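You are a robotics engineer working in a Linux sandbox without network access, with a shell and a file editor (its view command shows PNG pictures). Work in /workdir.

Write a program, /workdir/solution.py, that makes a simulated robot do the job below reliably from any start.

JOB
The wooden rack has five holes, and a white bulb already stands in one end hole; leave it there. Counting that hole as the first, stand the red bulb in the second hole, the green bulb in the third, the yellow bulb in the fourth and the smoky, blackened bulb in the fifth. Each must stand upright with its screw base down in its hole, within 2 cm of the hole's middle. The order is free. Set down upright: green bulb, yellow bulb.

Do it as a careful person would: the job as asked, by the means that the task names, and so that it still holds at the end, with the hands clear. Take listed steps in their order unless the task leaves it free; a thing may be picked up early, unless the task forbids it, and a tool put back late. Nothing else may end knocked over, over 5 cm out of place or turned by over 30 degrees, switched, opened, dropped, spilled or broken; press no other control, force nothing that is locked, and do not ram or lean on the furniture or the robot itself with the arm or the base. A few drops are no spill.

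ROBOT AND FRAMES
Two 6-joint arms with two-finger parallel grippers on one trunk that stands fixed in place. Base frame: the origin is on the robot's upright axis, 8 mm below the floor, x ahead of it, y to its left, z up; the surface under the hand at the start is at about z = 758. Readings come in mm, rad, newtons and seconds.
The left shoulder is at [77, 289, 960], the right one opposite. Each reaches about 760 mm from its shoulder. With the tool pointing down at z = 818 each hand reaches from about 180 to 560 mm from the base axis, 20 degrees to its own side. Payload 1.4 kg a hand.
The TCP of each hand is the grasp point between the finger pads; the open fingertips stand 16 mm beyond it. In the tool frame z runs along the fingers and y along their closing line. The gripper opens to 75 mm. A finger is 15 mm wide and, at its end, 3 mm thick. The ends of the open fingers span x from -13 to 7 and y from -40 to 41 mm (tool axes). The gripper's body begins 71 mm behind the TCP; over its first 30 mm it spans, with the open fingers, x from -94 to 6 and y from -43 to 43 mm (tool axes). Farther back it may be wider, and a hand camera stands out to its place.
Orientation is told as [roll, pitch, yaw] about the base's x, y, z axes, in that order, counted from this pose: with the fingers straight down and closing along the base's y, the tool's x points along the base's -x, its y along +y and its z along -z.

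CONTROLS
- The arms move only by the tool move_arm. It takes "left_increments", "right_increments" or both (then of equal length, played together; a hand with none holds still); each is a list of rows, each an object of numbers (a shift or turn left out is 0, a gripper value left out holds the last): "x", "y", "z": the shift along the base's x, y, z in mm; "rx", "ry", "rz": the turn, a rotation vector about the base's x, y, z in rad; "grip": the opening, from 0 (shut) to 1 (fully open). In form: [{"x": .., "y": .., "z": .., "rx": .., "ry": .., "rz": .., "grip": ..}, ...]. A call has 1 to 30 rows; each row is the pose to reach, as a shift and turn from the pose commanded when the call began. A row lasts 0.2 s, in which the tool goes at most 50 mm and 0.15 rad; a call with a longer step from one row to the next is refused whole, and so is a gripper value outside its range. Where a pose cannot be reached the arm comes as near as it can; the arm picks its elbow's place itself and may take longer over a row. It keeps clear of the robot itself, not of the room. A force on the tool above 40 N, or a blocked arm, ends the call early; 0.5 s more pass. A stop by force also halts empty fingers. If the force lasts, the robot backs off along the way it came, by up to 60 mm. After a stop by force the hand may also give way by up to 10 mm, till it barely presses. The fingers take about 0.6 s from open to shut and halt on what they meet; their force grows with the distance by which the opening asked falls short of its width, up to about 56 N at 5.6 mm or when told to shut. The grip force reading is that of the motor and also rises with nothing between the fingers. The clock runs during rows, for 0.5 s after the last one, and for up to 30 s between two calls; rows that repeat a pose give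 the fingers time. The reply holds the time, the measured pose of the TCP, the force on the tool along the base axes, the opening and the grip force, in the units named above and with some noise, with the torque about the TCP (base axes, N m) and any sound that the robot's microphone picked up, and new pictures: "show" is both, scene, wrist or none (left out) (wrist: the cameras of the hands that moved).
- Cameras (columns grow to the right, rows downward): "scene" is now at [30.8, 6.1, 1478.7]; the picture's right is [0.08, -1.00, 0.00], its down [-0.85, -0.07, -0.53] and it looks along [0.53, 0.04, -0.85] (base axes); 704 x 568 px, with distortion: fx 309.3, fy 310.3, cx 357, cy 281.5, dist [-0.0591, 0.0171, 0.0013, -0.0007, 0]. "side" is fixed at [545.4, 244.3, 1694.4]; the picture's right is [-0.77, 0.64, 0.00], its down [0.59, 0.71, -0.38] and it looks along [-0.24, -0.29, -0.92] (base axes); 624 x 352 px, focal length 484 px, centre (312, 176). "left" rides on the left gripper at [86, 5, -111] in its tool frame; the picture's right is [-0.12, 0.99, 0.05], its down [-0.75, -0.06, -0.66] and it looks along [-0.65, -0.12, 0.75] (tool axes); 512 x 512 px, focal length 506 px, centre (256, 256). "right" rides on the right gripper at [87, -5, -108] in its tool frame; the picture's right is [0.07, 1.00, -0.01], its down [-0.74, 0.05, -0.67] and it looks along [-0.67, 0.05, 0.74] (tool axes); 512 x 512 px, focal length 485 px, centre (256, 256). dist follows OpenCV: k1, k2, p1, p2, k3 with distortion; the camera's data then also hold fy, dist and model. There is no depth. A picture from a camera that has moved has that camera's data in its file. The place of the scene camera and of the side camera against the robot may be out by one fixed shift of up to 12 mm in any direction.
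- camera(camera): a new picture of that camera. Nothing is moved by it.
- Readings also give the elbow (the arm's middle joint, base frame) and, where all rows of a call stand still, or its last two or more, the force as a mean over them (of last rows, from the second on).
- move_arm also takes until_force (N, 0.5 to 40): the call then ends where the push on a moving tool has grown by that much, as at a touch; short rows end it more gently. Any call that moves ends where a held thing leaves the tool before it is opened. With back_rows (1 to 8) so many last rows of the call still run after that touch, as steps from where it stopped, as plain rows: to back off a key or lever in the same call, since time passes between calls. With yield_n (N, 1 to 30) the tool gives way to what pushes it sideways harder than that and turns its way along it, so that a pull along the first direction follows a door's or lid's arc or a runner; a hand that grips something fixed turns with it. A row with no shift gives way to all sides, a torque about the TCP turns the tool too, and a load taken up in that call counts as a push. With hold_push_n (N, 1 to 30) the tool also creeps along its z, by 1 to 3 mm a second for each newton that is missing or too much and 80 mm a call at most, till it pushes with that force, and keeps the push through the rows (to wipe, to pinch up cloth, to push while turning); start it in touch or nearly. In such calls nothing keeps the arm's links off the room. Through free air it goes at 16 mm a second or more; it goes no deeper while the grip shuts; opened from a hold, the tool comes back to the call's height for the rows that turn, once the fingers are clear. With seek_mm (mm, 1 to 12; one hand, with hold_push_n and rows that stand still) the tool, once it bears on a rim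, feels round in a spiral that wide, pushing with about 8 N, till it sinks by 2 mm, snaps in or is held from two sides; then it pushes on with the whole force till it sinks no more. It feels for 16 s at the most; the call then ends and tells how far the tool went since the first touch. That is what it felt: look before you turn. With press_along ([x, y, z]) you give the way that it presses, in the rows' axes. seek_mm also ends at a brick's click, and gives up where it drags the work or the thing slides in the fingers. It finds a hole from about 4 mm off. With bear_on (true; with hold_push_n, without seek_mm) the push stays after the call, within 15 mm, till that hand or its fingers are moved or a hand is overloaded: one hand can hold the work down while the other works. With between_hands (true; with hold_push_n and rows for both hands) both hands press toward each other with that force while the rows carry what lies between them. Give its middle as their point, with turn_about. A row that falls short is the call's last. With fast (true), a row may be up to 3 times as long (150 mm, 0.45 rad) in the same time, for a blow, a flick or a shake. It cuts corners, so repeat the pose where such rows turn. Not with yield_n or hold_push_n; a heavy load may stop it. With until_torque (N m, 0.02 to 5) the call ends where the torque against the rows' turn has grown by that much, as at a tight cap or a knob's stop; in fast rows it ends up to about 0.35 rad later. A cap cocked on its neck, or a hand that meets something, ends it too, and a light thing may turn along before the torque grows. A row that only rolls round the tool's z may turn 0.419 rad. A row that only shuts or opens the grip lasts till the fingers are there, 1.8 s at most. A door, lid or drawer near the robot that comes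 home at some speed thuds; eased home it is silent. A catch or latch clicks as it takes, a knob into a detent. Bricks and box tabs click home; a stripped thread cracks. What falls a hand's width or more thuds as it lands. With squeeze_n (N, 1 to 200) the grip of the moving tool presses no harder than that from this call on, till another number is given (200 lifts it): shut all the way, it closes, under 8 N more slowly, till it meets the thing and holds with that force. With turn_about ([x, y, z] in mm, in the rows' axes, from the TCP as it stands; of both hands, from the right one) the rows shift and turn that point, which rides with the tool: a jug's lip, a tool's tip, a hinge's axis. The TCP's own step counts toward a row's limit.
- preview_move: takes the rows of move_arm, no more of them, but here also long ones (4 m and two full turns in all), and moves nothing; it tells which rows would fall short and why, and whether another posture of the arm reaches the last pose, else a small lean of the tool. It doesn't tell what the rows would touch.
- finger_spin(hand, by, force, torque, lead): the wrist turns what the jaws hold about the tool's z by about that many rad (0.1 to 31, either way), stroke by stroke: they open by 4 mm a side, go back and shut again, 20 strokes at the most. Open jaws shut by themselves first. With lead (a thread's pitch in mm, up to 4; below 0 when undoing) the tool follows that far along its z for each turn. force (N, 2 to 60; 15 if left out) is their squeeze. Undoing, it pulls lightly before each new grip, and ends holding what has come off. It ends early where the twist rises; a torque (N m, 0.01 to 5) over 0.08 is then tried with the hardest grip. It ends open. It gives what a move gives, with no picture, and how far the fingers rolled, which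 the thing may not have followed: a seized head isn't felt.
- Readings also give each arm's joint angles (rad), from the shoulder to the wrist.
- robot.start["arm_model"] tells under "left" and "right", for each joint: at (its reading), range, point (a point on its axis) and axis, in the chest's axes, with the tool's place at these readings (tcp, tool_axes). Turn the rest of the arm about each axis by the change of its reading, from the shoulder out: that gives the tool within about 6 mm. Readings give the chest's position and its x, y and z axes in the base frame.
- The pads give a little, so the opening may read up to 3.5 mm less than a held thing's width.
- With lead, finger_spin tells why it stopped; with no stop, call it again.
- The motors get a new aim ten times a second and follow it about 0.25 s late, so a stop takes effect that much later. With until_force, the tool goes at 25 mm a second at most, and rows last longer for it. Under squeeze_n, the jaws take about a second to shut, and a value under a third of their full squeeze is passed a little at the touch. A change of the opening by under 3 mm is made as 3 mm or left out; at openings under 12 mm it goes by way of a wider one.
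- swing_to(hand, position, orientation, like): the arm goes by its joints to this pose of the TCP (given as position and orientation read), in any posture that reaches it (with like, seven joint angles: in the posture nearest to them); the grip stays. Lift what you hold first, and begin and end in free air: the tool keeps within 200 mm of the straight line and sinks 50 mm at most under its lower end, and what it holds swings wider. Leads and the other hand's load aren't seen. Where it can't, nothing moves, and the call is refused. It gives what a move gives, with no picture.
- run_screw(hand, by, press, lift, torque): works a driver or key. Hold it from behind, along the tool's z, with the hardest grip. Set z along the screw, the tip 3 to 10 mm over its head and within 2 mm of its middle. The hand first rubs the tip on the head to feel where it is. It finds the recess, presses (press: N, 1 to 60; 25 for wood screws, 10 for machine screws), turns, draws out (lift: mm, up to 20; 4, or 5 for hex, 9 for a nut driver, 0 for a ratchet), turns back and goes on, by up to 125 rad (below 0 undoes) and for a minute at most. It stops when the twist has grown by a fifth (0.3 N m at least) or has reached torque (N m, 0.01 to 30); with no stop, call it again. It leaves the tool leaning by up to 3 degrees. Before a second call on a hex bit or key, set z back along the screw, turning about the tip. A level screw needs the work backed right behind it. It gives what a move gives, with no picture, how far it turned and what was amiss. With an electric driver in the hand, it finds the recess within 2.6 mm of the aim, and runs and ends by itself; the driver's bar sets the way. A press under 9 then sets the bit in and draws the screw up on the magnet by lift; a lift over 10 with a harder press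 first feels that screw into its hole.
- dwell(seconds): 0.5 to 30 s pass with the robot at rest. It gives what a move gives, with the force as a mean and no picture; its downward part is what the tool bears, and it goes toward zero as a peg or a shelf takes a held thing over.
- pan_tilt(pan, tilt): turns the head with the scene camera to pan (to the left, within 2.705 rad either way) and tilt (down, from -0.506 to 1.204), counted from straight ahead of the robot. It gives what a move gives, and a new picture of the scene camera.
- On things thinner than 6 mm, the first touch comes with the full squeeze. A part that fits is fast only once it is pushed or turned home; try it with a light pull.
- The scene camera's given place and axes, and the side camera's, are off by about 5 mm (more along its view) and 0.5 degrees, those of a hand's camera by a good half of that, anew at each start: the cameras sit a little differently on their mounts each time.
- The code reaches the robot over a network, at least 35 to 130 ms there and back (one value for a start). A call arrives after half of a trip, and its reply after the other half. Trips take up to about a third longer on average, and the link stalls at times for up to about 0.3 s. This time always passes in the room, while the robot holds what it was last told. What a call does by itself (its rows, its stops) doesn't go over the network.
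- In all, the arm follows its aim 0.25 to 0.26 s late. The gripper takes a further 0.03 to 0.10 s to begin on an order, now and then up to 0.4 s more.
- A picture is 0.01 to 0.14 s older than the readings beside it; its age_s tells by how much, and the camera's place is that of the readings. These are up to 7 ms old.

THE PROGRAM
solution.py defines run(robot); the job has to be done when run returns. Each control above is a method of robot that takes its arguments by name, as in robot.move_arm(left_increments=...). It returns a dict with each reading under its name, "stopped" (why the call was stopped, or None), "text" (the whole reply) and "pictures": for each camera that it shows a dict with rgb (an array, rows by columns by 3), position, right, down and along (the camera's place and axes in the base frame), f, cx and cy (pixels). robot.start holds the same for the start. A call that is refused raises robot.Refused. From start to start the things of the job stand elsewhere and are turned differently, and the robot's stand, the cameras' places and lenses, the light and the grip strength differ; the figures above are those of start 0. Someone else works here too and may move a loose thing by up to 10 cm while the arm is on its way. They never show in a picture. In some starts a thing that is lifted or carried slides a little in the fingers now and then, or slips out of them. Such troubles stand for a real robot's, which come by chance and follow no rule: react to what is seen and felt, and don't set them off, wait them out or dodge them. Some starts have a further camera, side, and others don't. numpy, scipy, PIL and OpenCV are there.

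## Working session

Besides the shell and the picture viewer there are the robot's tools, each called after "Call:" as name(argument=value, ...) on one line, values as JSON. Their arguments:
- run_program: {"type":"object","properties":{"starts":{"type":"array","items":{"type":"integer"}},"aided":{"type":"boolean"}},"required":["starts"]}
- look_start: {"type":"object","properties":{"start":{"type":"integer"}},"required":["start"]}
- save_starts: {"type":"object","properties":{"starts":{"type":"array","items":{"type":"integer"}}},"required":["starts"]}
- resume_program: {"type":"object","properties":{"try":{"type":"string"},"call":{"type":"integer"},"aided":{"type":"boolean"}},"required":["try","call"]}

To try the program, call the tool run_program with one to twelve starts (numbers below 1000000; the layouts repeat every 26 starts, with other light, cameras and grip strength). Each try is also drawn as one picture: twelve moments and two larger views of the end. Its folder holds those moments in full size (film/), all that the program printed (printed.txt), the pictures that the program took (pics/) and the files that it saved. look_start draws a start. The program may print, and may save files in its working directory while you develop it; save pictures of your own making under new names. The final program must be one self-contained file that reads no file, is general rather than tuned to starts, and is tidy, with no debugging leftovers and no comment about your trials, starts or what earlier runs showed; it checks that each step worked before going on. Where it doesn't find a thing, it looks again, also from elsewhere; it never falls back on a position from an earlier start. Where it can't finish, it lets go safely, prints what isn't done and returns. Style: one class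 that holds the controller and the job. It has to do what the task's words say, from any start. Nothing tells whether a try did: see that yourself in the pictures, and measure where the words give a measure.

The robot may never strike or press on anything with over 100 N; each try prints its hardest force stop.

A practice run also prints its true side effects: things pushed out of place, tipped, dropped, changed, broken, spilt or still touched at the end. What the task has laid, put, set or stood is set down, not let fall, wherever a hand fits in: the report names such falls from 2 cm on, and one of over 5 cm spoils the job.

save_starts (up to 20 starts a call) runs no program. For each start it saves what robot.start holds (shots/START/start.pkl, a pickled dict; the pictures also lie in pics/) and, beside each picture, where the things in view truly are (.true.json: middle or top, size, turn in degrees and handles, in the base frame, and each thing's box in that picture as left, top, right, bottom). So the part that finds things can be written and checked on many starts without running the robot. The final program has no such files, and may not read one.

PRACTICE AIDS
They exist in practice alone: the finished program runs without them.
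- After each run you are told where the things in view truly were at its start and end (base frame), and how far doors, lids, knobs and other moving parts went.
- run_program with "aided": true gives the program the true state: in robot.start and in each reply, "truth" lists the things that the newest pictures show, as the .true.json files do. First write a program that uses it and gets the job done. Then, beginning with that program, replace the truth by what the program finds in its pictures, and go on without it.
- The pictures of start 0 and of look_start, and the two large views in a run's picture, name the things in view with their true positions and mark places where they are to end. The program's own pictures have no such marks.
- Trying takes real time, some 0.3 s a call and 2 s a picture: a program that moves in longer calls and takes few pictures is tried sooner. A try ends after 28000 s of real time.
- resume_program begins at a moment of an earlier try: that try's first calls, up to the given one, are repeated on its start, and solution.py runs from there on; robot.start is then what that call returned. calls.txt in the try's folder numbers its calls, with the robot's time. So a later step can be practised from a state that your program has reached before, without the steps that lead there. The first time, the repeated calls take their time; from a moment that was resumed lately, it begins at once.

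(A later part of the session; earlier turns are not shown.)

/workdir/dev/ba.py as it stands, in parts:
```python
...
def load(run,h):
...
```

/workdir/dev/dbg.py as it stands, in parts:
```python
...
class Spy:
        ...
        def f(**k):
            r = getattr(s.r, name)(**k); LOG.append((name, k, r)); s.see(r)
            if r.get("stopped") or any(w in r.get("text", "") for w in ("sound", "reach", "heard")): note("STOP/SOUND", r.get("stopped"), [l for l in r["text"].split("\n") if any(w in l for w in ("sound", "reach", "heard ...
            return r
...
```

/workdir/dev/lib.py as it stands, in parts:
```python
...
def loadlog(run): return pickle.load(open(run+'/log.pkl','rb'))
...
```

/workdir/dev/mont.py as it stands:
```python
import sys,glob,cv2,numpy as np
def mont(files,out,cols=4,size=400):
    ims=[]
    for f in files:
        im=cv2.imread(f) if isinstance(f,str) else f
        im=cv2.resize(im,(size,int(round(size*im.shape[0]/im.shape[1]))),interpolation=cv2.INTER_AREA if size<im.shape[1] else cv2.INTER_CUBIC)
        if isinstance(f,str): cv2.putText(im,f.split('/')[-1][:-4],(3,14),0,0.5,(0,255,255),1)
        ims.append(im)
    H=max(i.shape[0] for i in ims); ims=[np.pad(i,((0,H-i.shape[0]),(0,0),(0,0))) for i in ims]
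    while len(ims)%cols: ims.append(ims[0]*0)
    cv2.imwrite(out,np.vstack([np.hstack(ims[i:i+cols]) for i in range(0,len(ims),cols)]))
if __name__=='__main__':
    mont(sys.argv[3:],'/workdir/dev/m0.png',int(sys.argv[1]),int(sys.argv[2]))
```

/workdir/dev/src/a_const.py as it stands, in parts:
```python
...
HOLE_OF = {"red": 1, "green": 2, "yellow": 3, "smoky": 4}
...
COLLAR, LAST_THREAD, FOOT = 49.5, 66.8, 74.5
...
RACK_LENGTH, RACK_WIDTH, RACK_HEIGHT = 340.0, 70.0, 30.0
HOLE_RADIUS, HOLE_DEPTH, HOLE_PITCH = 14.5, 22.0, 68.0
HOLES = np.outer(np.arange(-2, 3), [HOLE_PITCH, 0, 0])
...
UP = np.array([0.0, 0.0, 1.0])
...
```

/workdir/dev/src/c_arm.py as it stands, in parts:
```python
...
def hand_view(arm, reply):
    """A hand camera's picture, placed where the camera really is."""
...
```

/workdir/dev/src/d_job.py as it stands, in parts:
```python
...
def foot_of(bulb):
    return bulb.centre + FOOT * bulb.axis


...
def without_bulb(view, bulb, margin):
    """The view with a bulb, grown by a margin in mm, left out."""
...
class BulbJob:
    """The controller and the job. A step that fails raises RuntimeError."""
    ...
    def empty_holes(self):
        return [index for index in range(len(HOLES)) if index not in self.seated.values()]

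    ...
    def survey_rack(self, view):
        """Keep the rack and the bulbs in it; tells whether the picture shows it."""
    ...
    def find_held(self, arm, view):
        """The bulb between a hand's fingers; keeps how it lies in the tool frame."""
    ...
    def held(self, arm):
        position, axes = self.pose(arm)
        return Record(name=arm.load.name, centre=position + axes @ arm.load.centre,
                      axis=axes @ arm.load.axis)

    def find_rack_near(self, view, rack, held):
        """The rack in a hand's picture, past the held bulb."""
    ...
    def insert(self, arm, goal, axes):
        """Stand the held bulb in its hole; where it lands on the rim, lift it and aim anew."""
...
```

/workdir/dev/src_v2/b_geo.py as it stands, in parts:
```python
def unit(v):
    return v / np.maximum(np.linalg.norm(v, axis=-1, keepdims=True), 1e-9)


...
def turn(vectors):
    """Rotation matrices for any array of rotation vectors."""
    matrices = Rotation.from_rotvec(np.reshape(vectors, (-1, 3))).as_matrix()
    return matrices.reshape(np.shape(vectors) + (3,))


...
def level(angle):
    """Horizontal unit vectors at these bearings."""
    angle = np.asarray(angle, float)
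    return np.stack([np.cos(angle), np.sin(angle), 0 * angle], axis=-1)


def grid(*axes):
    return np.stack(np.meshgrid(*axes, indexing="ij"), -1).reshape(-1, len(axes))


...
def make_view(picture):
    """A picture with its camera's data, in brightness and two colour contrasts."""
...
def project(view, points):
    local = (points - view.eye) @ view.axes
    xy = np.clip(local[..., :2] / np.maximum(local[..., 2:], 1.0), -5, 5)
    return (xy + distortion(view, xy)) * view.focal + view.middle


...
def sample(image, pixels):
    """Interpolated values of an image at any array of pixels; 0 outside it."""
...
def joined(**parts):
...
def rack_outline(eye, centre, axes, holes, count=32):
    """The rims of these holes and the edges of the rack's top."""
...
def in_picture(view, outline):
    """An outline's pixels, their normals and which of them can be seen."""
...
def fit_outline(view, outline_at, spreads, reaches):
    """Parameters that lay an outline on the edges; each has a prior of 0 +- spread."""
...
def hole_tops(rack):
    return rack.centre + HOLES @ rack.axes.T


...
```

View /workdir/dev/m0.png

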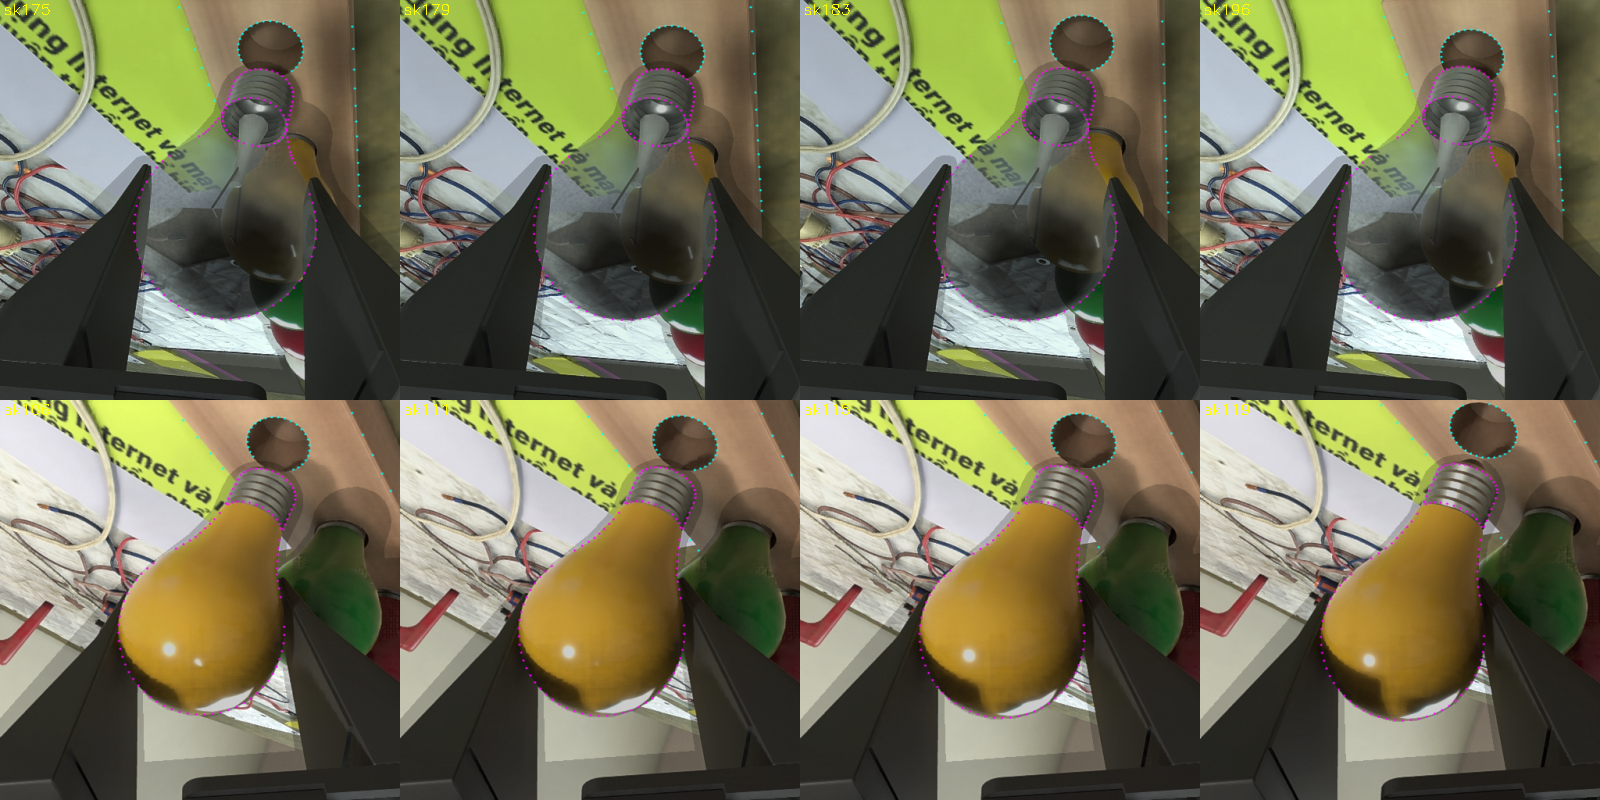

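```bash
cd /workdir; cat > dev/t_z.py <<'EOF'
import pickle,numpy as np,sys,re,glob
TN={'red':'red bulb','green':'green bulb','yellow':'yellow bulb','smoky':'blackened bulb'}
E={n:[] for n in TN}
for run in sorted(sum((glob.glob('runs/%s_*'%a) for a in sys.argv[1:]),[])):
    L=pickle.load(open(run+'/log.pkl','rb')); s=run[5:]; name=None; last=None
    for l in open(run+'/notes.txt'):
        w=l.split()
        if len(w)<3: continue
        if w[1]=='plan': name=w[2]; first=True
        if w[1]=='hover': last=(int(w[0][1:]),float(re.findall(r'\[([^\]]*)\]',l)[0].split()[2]))
        if w[1]=='PECK' and first:
            T={t['name']:t for t in L[last[0]][2]['truth']}; first=False
            e=last[1]-(T[TN[name]]['centre'][2]-52-T['wooden bulb rack']['centre'][2]-15); E[name].append(e)
            s+='  %s %5.1f (%5.1f)'%(name[0],e,float(re.findall(r'\[([^\]]*)\]',l)[0].split()[2]))
    print(s)
for n,e in E.items(): print(n,np.mean(e).round(1),np.std(e).round(1))
EOF
python dev/t_z.py 011 012 015 016
```

```text
011_start0  r   1.2 (-10.4)  g   1.0 (-13.9)  y   1.9 ( -9.4)  s   3.2 (  1.4)
011_start11  r  -0.8 ( -2.8)  g   0.8 ( -1.5)  y  -4.3 ( -6.5)  s   2.2 ( -9.3)
011_start6  r   0.4 ( -7.5)  g   2.5 ( -9.5)  y   2.4 (-10.9)  s   1.8 ( -9.3)
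012_start1  r  -2.2 (-11.7)  g   2.9 (-10.6)  y   2.4 (-11.1)  s  -2.5 ( -3.4)
012_start10  r   1.4 (-10.5)  g   0.7 ( -9.3)  y  -0.2 (-12.9)  s   0.5 ( -8.3)
012_start12  r  -2.7 ( -3.8)  g  -1.0 ( -9.8)  y  -2.1 ( -7.8)  s   1.3 ( -0.8)
012_start2  r   0.5 (-10.1)  g  -0.4 (  0.0)  y   1.3 (-10.7)  s   1.4 (-11.1)
012_start3
012_start4  r   1.2 (  0.8)  g   0.9 (-10.8)  y   2.5 (-12.9)  s   0.3 (-10.1)
012_start5  r   2.6 ( -9.0)  g  -3.2 ( -4.5)  y   3.0 (-10.2)  s   2.0 (  0.9)
012_start7  r   0.6 (-10.4)  g  -0.4 (-14.5)  y   1.9 (-11.9)  s   2.1 (-10.7)
012_start8  r   2.1 (-11.3)  g   0.5 (-14.9)  y   2.1 (-11.5)  s   2.7 (  1.0)
012_start9  r   2.3 (  0.9)  g   2.1 (-10.0)  y  -3.5 ( -4.9)  s  -3.9 ( -4.4)
015_start0  r   1.2 (-14.9)  g   0.9 (-10.7)  y   0.3 ( -1.1)  s   2.5 (-11.9)
015_start1  r  -0.3 (-10.1)  y   2.5 (-11.0)  s   0.8 ( -9.4)
015_start2  r   0.1 (-10.0)  g   1.1 (-11.1)  s   1.2 (-10.6)
015_start4  r   0.9 (-11.0)  g   1.4 (-11.1)  y  -2.7 ( -4.2)
015_start5  r   2.9 ( -8.7)  g   1.5 (-10.2)  y   1.6 (-10.5)  s   3.8 (-10.9)
015_start6  r  -0.5 (-11.0)  g  -2.2 (-10.1)  y   2.6 (-12.6)  s  -0.5 (-11.7)
016_start0  r   1.2 ( -9.6)  g   0.7 (-11.4)  y   0.9 ( -9.5)  s   1.9 (-11.7)
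016_start1  r  -0.6 (-12.0)  y   0.9 ( -0.1)  g  -1.5 ( -3.6)
016_start2  r   0.1 (-10.4)  g  -0.9 ( -2.4)  g  -0.4 ( -9.6)
016_start4  r   0.1 (-10.4)  g  -1.2 ( -2.1)  y  -1.7 ( -3.8)  s  -3.1 ( -4.5)
016_start5  r  -1.2 ( -8.5)  g   1.6 (-12.3)  y   1.4 ( -9.8)
016_start6  r   2.8 ( -0.2)  y  -0.8 ( -9.1)  s   0.9 (-13.2)
red 0.6 1.4
green 0.3 1.5
yellow 0.6 2.1
smoky 0.9 2.0
```

```bash
cd /workdir; cat > dev/t_z2.py <<'EOF'
from lib import *
import lib,re
lib.note=lambda *a:None
V=lambda s,i=0:np.array(re.findall(r'\[([^\]]*)\]',s)[i].split(),float)
S=[]
for run in sorted(sum((glob.glob('runs/%s_*'%a) for a in sys.argv[1:]),[])):
    L=loadlog(run); J=BulbJob(Record(start=L[0][2])); first=False
    for l in open(run+'/notes.txt'):
        w=l.split()
        if len(w)<3 or w[0][0]!='#': continue
        i=int(w[0][1:]); J.reply=L[i][2]
        if w[1]=='survey' and 'scene' in J.reply['pictures']: sv=J.reply
        if w[1]=='cal': a=J.arms[w[2]]; a.offsets=np.radians(V(l,1)); a.shift=V(l,2)
        if w[1]=='plan':
            name=w[2]; arm=J.arms[w[3]]; first=True; J.survey_rack(make_view(sv['pictures']['scene']))
        if w[1]=='held': arm.load=Record(name=name,centre=V(l),axis=unit(V(l,1)))
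        if w[1]=='rack' and first:
            first=False; T={t['name']:t for t in J.reply['truth']}
            view=hand_view(arm,J.reply); held=J.find_held(arm,view)
            try: rack=J.find_rack_near(view,J.rack,held)
            except RuntimeError as e: print(run,i,e); continue
            view=without_bulb(view,held,.5)
            for b in J.bulbs.values(): view=without_bulb(view,b,4)
            view.fields={}; view.rgb=view.rgb.astype(np.uint8); view.tone=view.tone.astype(np.float16)
            S.append(Record(run=run,i=i,view=view,held=held,rack=rack,holes=J.empty_holes(),h=T[TN[name]]['centre'][2]-52-T['wooden bulb rack']['centre'][2]-15,size=T['wooden bulb rack']['size'],bs=T[TN[name]]['size']))
pickle.dump(S,open('/tmp/looks.pkl','wb')); print(len(S),set(tuple(s.size) for s in S),set(tuple(s.bs) for s in S))
EOF
time python dev/t_z2.py 011 012 015 016
```

```text
Traceback (most recent call last):
  File "/workdir/dev/t_z2.py", line 15, in <module>
    name=w[2]; arm=J.arms[w[3]]; first=True; J.survey_rack(make_view(sv['pictures']['scene']))
                   ~~~~~~^^^^^^
KeyError: '3.06'

real	0m0.398s
user	0m0.477s
sys	0m0.058s
```

```bash
cd /workdir; grep -h " plan " runs/011_start0/notes.txt runs/012_start1/notes.txt | head -5; time python dev/t_z2.py 012 015 016
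```

```text
#15 plan red 3.06 left ([ 10.5 -20.9  52.3] [322.5 300. ] (1.00 0.91 0.76))
#34 plan green 3.16 right ([10.8 16.2 53.9] [105.   82.5] (1.00 1.00 0.84))
#53 plan yellow 3.28 right ([ 11.  -11.   55.1] [315.  307.5] (1.00 1.00 0.87))
#74 plan smoky 3.34 right ([ 11.  -11.   55.1] [315.  307.5] (1.00 1.00 0.87))
#15 plan red 2.99 left ([ 24.1 -19.3  48.3] [285. 300.] (1.00 0.85 0.84))Traceback (most recent call last):
  File "/workdir/dev/t_z2.py", line 15, in <module>
    name=w[2]; arm=J.arms[w[3]]; first=True; J.survey_rack(make_view(sv['pictures']['scene']))
                   ~~~~~~^^^^^^
KeyError: '2.99'

real	0m0.415s
user	0m0.499s
sys	0m0.073s
```

```bash
cd /workdir; sed -i 's/arm=J.arms\[w\[3\]\]/arm=J.arms[w[3] if w[3] in SIDE else w[4]]/' dev/t_z2.py; time python dev/t_z2.py 012 015 016; cat > dev/t_z3.py <<'EOF'
from lib import *
S=pickle.load(open('/tmp/looks.pkl','rb'))
R=[];ims=[]
for s in S:
    v=s.view; v.tone=v.tone.astype(np.float32); k=HOLE_OF[s.held.name]; f=foot_of(s.held)
    def holes_only(holes,spreads,n=64):
        def o(x):
            O=rack_outline(v.eye,s.rack.centre+x[...,:3],turn(x[...,3:])@s.rack.axes,holes,n); O.seen=O.seen&(O.part=='hole'); return O
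        x=fit_outline(v,o,spreads,(4,3,2,2)); return Record(centre=s.rack.centre+x[:3],axes=turn(x[3:])@s.rack.axes)
    rs=[s.rack,holes_only(s.holes,[5,5,5,.005,.005,.005]),holes_only([k],[5,5,5,1e-4,1e-4,1e-4])]
    R.append([f[2]-hole_tops(r)[k][2]-s.h for r in rs])
    print(s.run[5:],s.i,s.held.name[0],np.array(R[-1]),end=' | ' if len(R)%3 else '\n')
    # rectified cross profile
    r=rs[2]; P=hole_tops(r)[k]+grid(np.arange(-20,20,.25),np.arange(-42,42,.1),[0])@r.axes.T
    ims.append(sample(v.rgb.astype(np.float32),project(v,P)).reshape(160,840,3)[72:88].mean(0,keepdims=True).repeat(9,0))
R=np.array(R); print(); print(R.mean(0),R.std(0))
im=np.vstack([ims[i] for i in np.argsort(R[:,0])])[...,::-1].clip(0,255).astype(np.uint8).copy()
for y in (-35,-14.5,14.5,35): im[::4,int((y+42)*10)]=(255,255,0)
cv2.imwrite('dev/m0.png',im)
EOF
python dev/t_z3.py
```

```text
Traceback (most recent call last):
  File "/workdir/dev/t_z2.py", line 15, in <module>
    name=w[2]; arm=J.arms[w[3] if w[3] in SIDE else w[4]]; first=True; J.survey_rack(make_view(sv['pictures']['scene']))
                                                                                               ^^
NameError: name 'sv' is not defined

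real	0m0.422s
user	0m0.532s
sys	0m0.056s
Traceback (most recent call last):
  File "/workdir/dev/t_z3.py", line 2, in <module>
    S=pickle.load(open('/tmp/looks.pkl','rb'))
                  ~~~~^^^^^^^^^^^^^^^^^^^^^^^
FileNotFoundError: [Errno 2] No such file or directory: '/tmp/looks.pkl'
```

View /workdir/dev/m0.png

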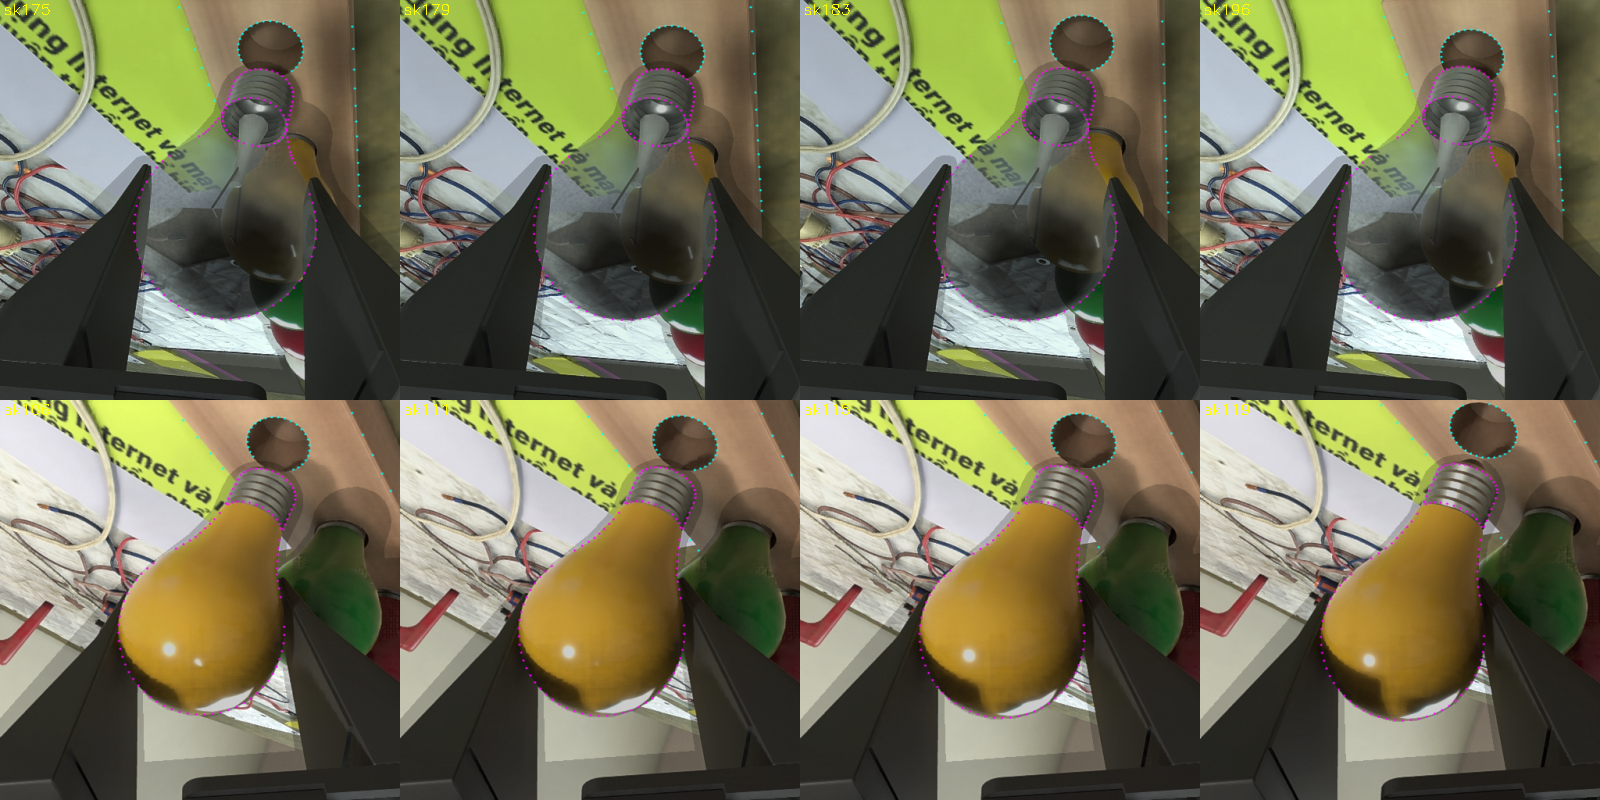

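```bash
cd /workdir; sed -i "s/first=True; J.survey_rack/first=True; sv=[x[2] for x in L[:i+1] if x[0]=='pan_tilt'][-1]; J.survey_rack/" dev/t_z2.py; grep -h " cal " runs/012_start1/notes.txt runs/016_start1/notes.txt; time python dev/t_z2.py 012 015 016 && python dev/t_z3.py
```

```text
#9 cal left [2.6 3.1 3.5 2.9] [ 0.1 -0.   0.   0.9 -4.6 -1.4 -1.8] [-16.4   4.3   0.5]
#15 cal right [3.7 4.  4.5 2.5] [ 0.6 -0.1 -0.  -0.7 -1.4 -0.5  0.5] [-5.4 -5.3 -7.3]
#9 cal left [3.  2.9 3.1 3.1] [ 0.3 -0.   0.   0.4 -4.  -1.3 -1.5] [-10.8   5.6  -2.6]
#15 cal right [3.1 3.8 3.1 3.4] [ 0.6 -0.4 -0.  -0.4 -1.3 -0.6  0.5] [-5.  -6.9 -6.8]
77 {(340.0, 70.0, 30.0)} {(59.0, 59.0, 104.0)}
012_start1 24 r [-1.8 -1.9 -2.6] | 012_start1 45 g [ 1.2 -2.5 -2.5] | 012_start1 61 y [ 2.3 -2.2 -2.3]
012_start1 78 s [-2.3 -2.3 -2.2] | 012_start10 22 r [ 2.  -2.7 -2.7] | 012_start10 38 g [ 0.  -0.6 -3.6]
012_start10 54 y [-0.1 -1.  -2.5] | 012_start10 73 s [-2.5 -2.5 -2.5] | 012_start12 21 r [-2.6 -3.6 -3.5]
012_start12 39 g [-1.3 -1.9 -2.9] | 012_start12 56 y [-1.5 -1.9 -3. ] | 012_start12 73 s [ 0.9 -3.7 -3.7]
012_start2 22 r [ 0.5  0.2 -2. ] | 012_start2 39 g [ 0.3 -2.9 -2.9] | 012_start2 58 y [ 1.5 -3.1 -3.1]
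012_start2 77 s [ 1.5 -2.6 -2.6] | 012_start4 22 r [ 2.  -2.6 -2.6] | 012_start4 44 g [ 0.4 -0.1 -2.5]
012_start4 63 y [ 2.7 -2.5 -2.5] | 012_start4 82 s [-2.8 -2.5 -2.5] | 012_start5 23 r [ 2.5  2.2 -1.5]
012_start5 39 g [-2.6 -2.5 -2.5] | 012_start5 57 y [ 2.6 -2.5 -2.5] | 012_start5 73 s [ 1.9 -2.7 -2.7]
012_start7 22 r [ 0.2 -0.3 -3.5] | 012_start7 43 g [ 1.6  0.8 -2.2] | 012_start7 60 y [ 0.8  0.2 -3.1]
012_start7 78 s [ 2.2 -2.2 -2.2] | 012_start8 22 r [ 2.7 -2.1 -2.1] | 012_start8 40 g [ 0.4 -0.3 -1.6]
012_start8 56 y [ 3.3 -1.7 -1.7] | 012_start8 75 s [ 3.6 -1.4 -1.4] | 012_start9 22 r [ 2.4 -3.2 -3.3]
012_start9 50 g [ 2. -3. -3.] | 012_start9 68 y [-5.3 -4.3 -4.3] | 012_start9 86 s [-3.  -3.4 -3.5]
015_start0 23 r [ 1.   0.1 -2.7] | 015_start0 57 g [ 0.8 -1.5 -1.5] | 015_start0 75 y [ 0.5  0.  -1.8]
015_start0 96 s [ 2.4 -1.  -1. ] | 015_start1 23 r [-0.2 -0.6 -1.4] | 015_start1 65 y [ 2.3 -2.7 -2.7]
015_start1 84 s [-1.3 -2.5 -2.5] | 015_start2 23 r [ 0.4 -0.  -2.4] | 015_start2 42 g [ 0.3 -3.2 -3.3]
015_start2 97 s [ 2.1  0.1 -3.2] | 015_start4 22 r [ 0.7  0.2 -1.9] | 015_start4 40 g [ 0.7 -0.1 -2.4]
015_start4 56 y [ 2.2 -3.  -3.1] | 015_start5 38 r [ 3.2 -1.6 -1.6] | 015_start5 56 g [ 1.8  0.8 -2. ]
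015_start5 72 y [ 0.9  0.4 -2.4] | 015_start5 89 s [ 2.8 -2.2 -2.2] | 015_start6 22 r [-0.8 -1.3 -2.8]
015_start6 54 g [ 0.8 -2.3 -2.3] | 015_start6 73 y [ 2.9 -1.4 -1.4] | 015_start6 91 s [ 0.6 -1.4 -1.4]
016_start0 52 r [ 0.  -0.5 -2.7] | 016_start0 131 g [-0.2 -0.6 -2.1] | 016_start0 147 y [ 0.8  0.5 -1.1]
016_start0 163 s [ 1.6 -1.5 -1.5] | 016_start1 23 r [-1.  -1.5 -2.3] | 016_start1 100 y [ 1.6  0.6 -2.7]
016_start1 153 g [-0.9 -2.5 -2.8] | 016_start2 23 r [-0.3 -0.8 -2.9] | 016_start2 42 g [-2.1 -3.6 -3.6]
016_start2 119 g [-0.3 -3.9 -3.9] | 016_start4 22 r [ 0.2 -0.3 -2.6] | 016_start4 54 g [-1.2 -3.4 -3.3]
016_start4 106 y [-0.4 -2.9 -2.9] | 016_start4 175 s [-3.3 -3.2 -3.2] | 016_start5 50 r [-0.7 -1.1 -2.5]
016_start5 68 g [ 1.3  0.5 -2.5] | 016_start5 84 y [ 1.1  0.5 -2.3] | 016_start6 40 r [ 0.7 -2.  -2. ]
016_start6 95 y [-0.7 -0.9 -1.9] | 016_start6 113 s [-0.1 -2.4 -2.3] | 
[ 0.5 -1.6 -2.5] [1.8 1.4 0.7]
real	3m0.460s
user	2m48.431s
sys	0m15.430s
```

```bash
cd /workdir; sed -i 's/HOLE_PITCH = 14.5,/HOLE_PITCH = 14.75,/' dev/src/a_const.py; python - <<'EOF'
s=open('dev/t_z3.py').read()
s=s.replace("rs=[s.rack,holes_only(s.holes,[5,5,5,.005,.005,.005]),holes_only([k],[5,5,5,1e-4,1e-4,1e-4])]",
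"""rs=[s.rack,holes_only([k],[5,5,5,1e-4,1e-4,1e-4])]
    ang=np.linspace(0,2*np.pi,64,endpoint=False); c=hole_tops(s.rack)[k]
    low=Record(centre=c+(FOOT+6)*UP,axis=-UP); v2=without_bulb(v,low,0.5)
    for vv in (v,v2):
      for sp in (1e-4,.02,.05):
        def o(x):
            A=np.swapaxes(turn(x[...,3:]),-1,-2); return joined(hole=(c+x[...,None,:3]+HOLE_RADIUS*level(ang)@A,level(ang+np.pi/2)@A,True))
        x=fit_outline(vv,o,[5,5,5,sp,sp,1e-3],(4,3,2,2)); rs.append(Record(centre=s.rack.centre+x[:3],axes=s.rack.axes))
    F.append(in_picture(v2,o(x))[2].mean())""").replace("R=[];","R=[];F=[];").replace("    print(s.run","    0 and print(s.run").replace("print(R.mean(0),R.std(0))","print(R.mean(0).round(2).tolist(),R.std(0).round(2).tolist(),np.abs(R).max(0),np.percentile(F,[0,10,50,100]).tolist())")
open('dev/t_z3.py','w').write(s)
EOF
python dev/t_z3.py
```

```text
[0.47, 0.1, 0.1, 0.17, 0.23, 0.42, 0.41, 0.39] [1.77, 0.77, 0.78, 0.72, 0.7, 0.75, 0.76, 0.79] [5.3 2.  2.  2.  2.  2.5 2.4 2.4] [0.109375, 0.453125, 0.5, 0.5625]
```

View /workdir/dev/m0.png

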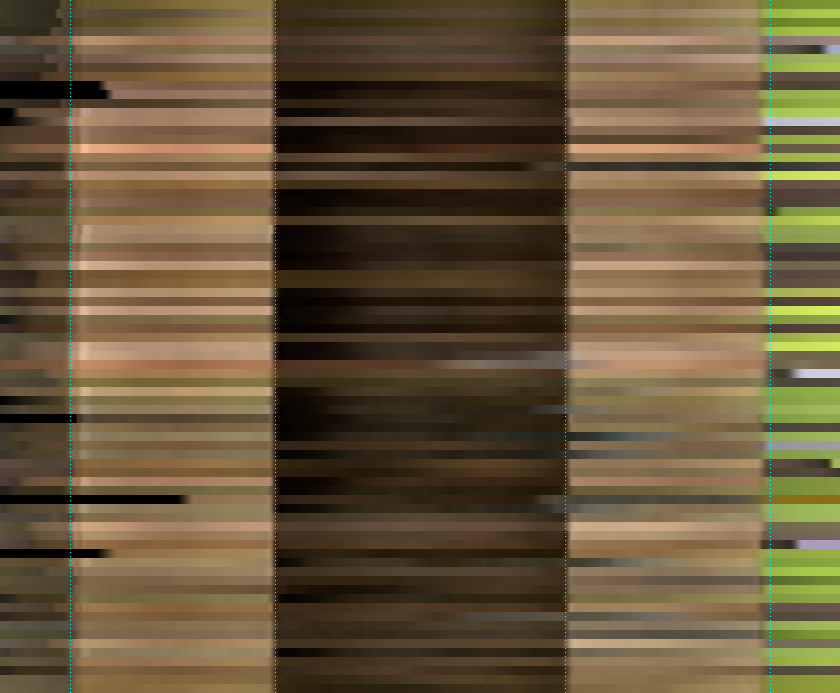

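```bash
cd /workdir; sed -n '/#123 TROUBLE/,/#143 TROUBLE/p' runs/016_start1/notes.txt | cut -c1-190; grep survey runs/016_start1/notes.txt | tail -9 | sed 's/.*smoky//' | tr '\n' ' '; cat > /tmp/t2.py <<'EOF'
import sys; sys.path.insert(0,'dev')
from lib import *
ims=[]
for run in ('016_start1','015_start4','016_start6'):
    L=loadlog('runs/'+run); r=[x[2] for x in L if x[0]=='pan_tilt'][-1]
    im=np.asarray(r['pictures']['scene']['rgb'])[190:350,130:600,::-1]; ims.append(cv2.resize(im,None,fx=2.5,fy=2.5,interpolation=cv2.INTER_CUBIC))
cv2.imwrite('dev/m0.png',np.vstack(ims))
EOF
python /tmp/t2.py
```

```text
#123 TROUBLE FAULT dropped
#127 survey [577.1 -27.9 771.7] {'white': 0, 'red': 1, 'yellow': 3} {'green': array([426. ,  64. , 816.2]), 'smoky': array([540. , -44. , 816.2])}
#128 loose smoky ([ 32.2   0.1 -38.1] [ 33.8  44.2 -13.7] 0.21) (0.05 0.18 0.21 0.15)
#129 loose smoky ([-69.9  84.5 -36.5] [ 33.4  44.4 -14.1] 0.09) (0.01 0.07 0.06 0.05)
#130 loose smoky ([113.   63.7  17.6] [  0.9  -1.7 -57.3] 0.18) (0.17 0.03 0.09 0.08)
#131 loose smoky ([116.9  60.6  -8.1] [ -0.5   1.1 -57.3] 0.12) (0.07 0.07 0.08 0.01)
#131 TROUBLE the smoky bulb is not where the head saw it
#133 survey [577.1 -27.9 771.7] {'white': 0, 'red': 1, 'yellow': 3} {'green': array([426. ,  64. , 816.2]), 'smoky': array([384. , 109. , 816.2])}
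#134 loose smoky ([-102.4  -73.9  -36.4] [ 22.3 -50.8 -14.4] 0.19) (0.08 0.08 0.09 0.14)
#135 loose smoky ([ 98.8  93.2 -29.5] [ 24.2 -50.1 -13.8] 0.14) (0.09 0.07 0.06 0.05)
#136 loose smoky ([-97.4 -57.1 -27. ] [ 31.9  45.5 -14. ] 0.11) (0.11 0.11 0.04 0.08)
#137 loose smoky ([-70.6   6.7 -48. ] [-12.1 -54.3 -13.7] 0.20) (0.16 0.12 0.14 0.08)
#137 TROUBLE the smoky bulb is not where the head saw it
#139 survey [577.1 -27.9 771.7] {'white': 0, 'red': 1, 'yellow': 3} {'green': array([426. ,  64. , 816.2]), 'smoky': array([732. , -29. , 816.2])}
#140 loose smoky ([ -47.8 -117.4  -18.5] [ 41.2  37.7 -12.7] 0.22) (0.18 0.21 0.13 0.11)
#141 loose smoky ([ -21.2 -114.6  -18.2] [ 42.5  35.8 -13.9] 0.21) (0.20 0.10 0.13 0.08)
#142 loose smoky ([  1.  -79.9 -17. ] [ 55.4   0.2 -14.6] 0.15) (0.12 0.13 0.07 0.03)
#143 loose smoky ([   6.7 -115.8  -19.5] [ 42.1  36.1 -14.4] 0.25) (0.24 0.17 0.24 0.18)
#143 TROUBLE the smoky bulb is not where the head saw it
': array([ 711. , -320. ,  816.2])} ': array([732. , -29. , 816.2])} ': array([ 711. , -320. ,  816.2])} ': array([732. , -29. , 816.2])} ': array([ 711. , -320. ,  816.2])} ': array([732. , -29. , 816.2])} ': array([ 711. , -320. ,  816.2])} ': array([732. , -29. , 816.2])} ': array([ 711. , -320. ,  816.2])} 
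```

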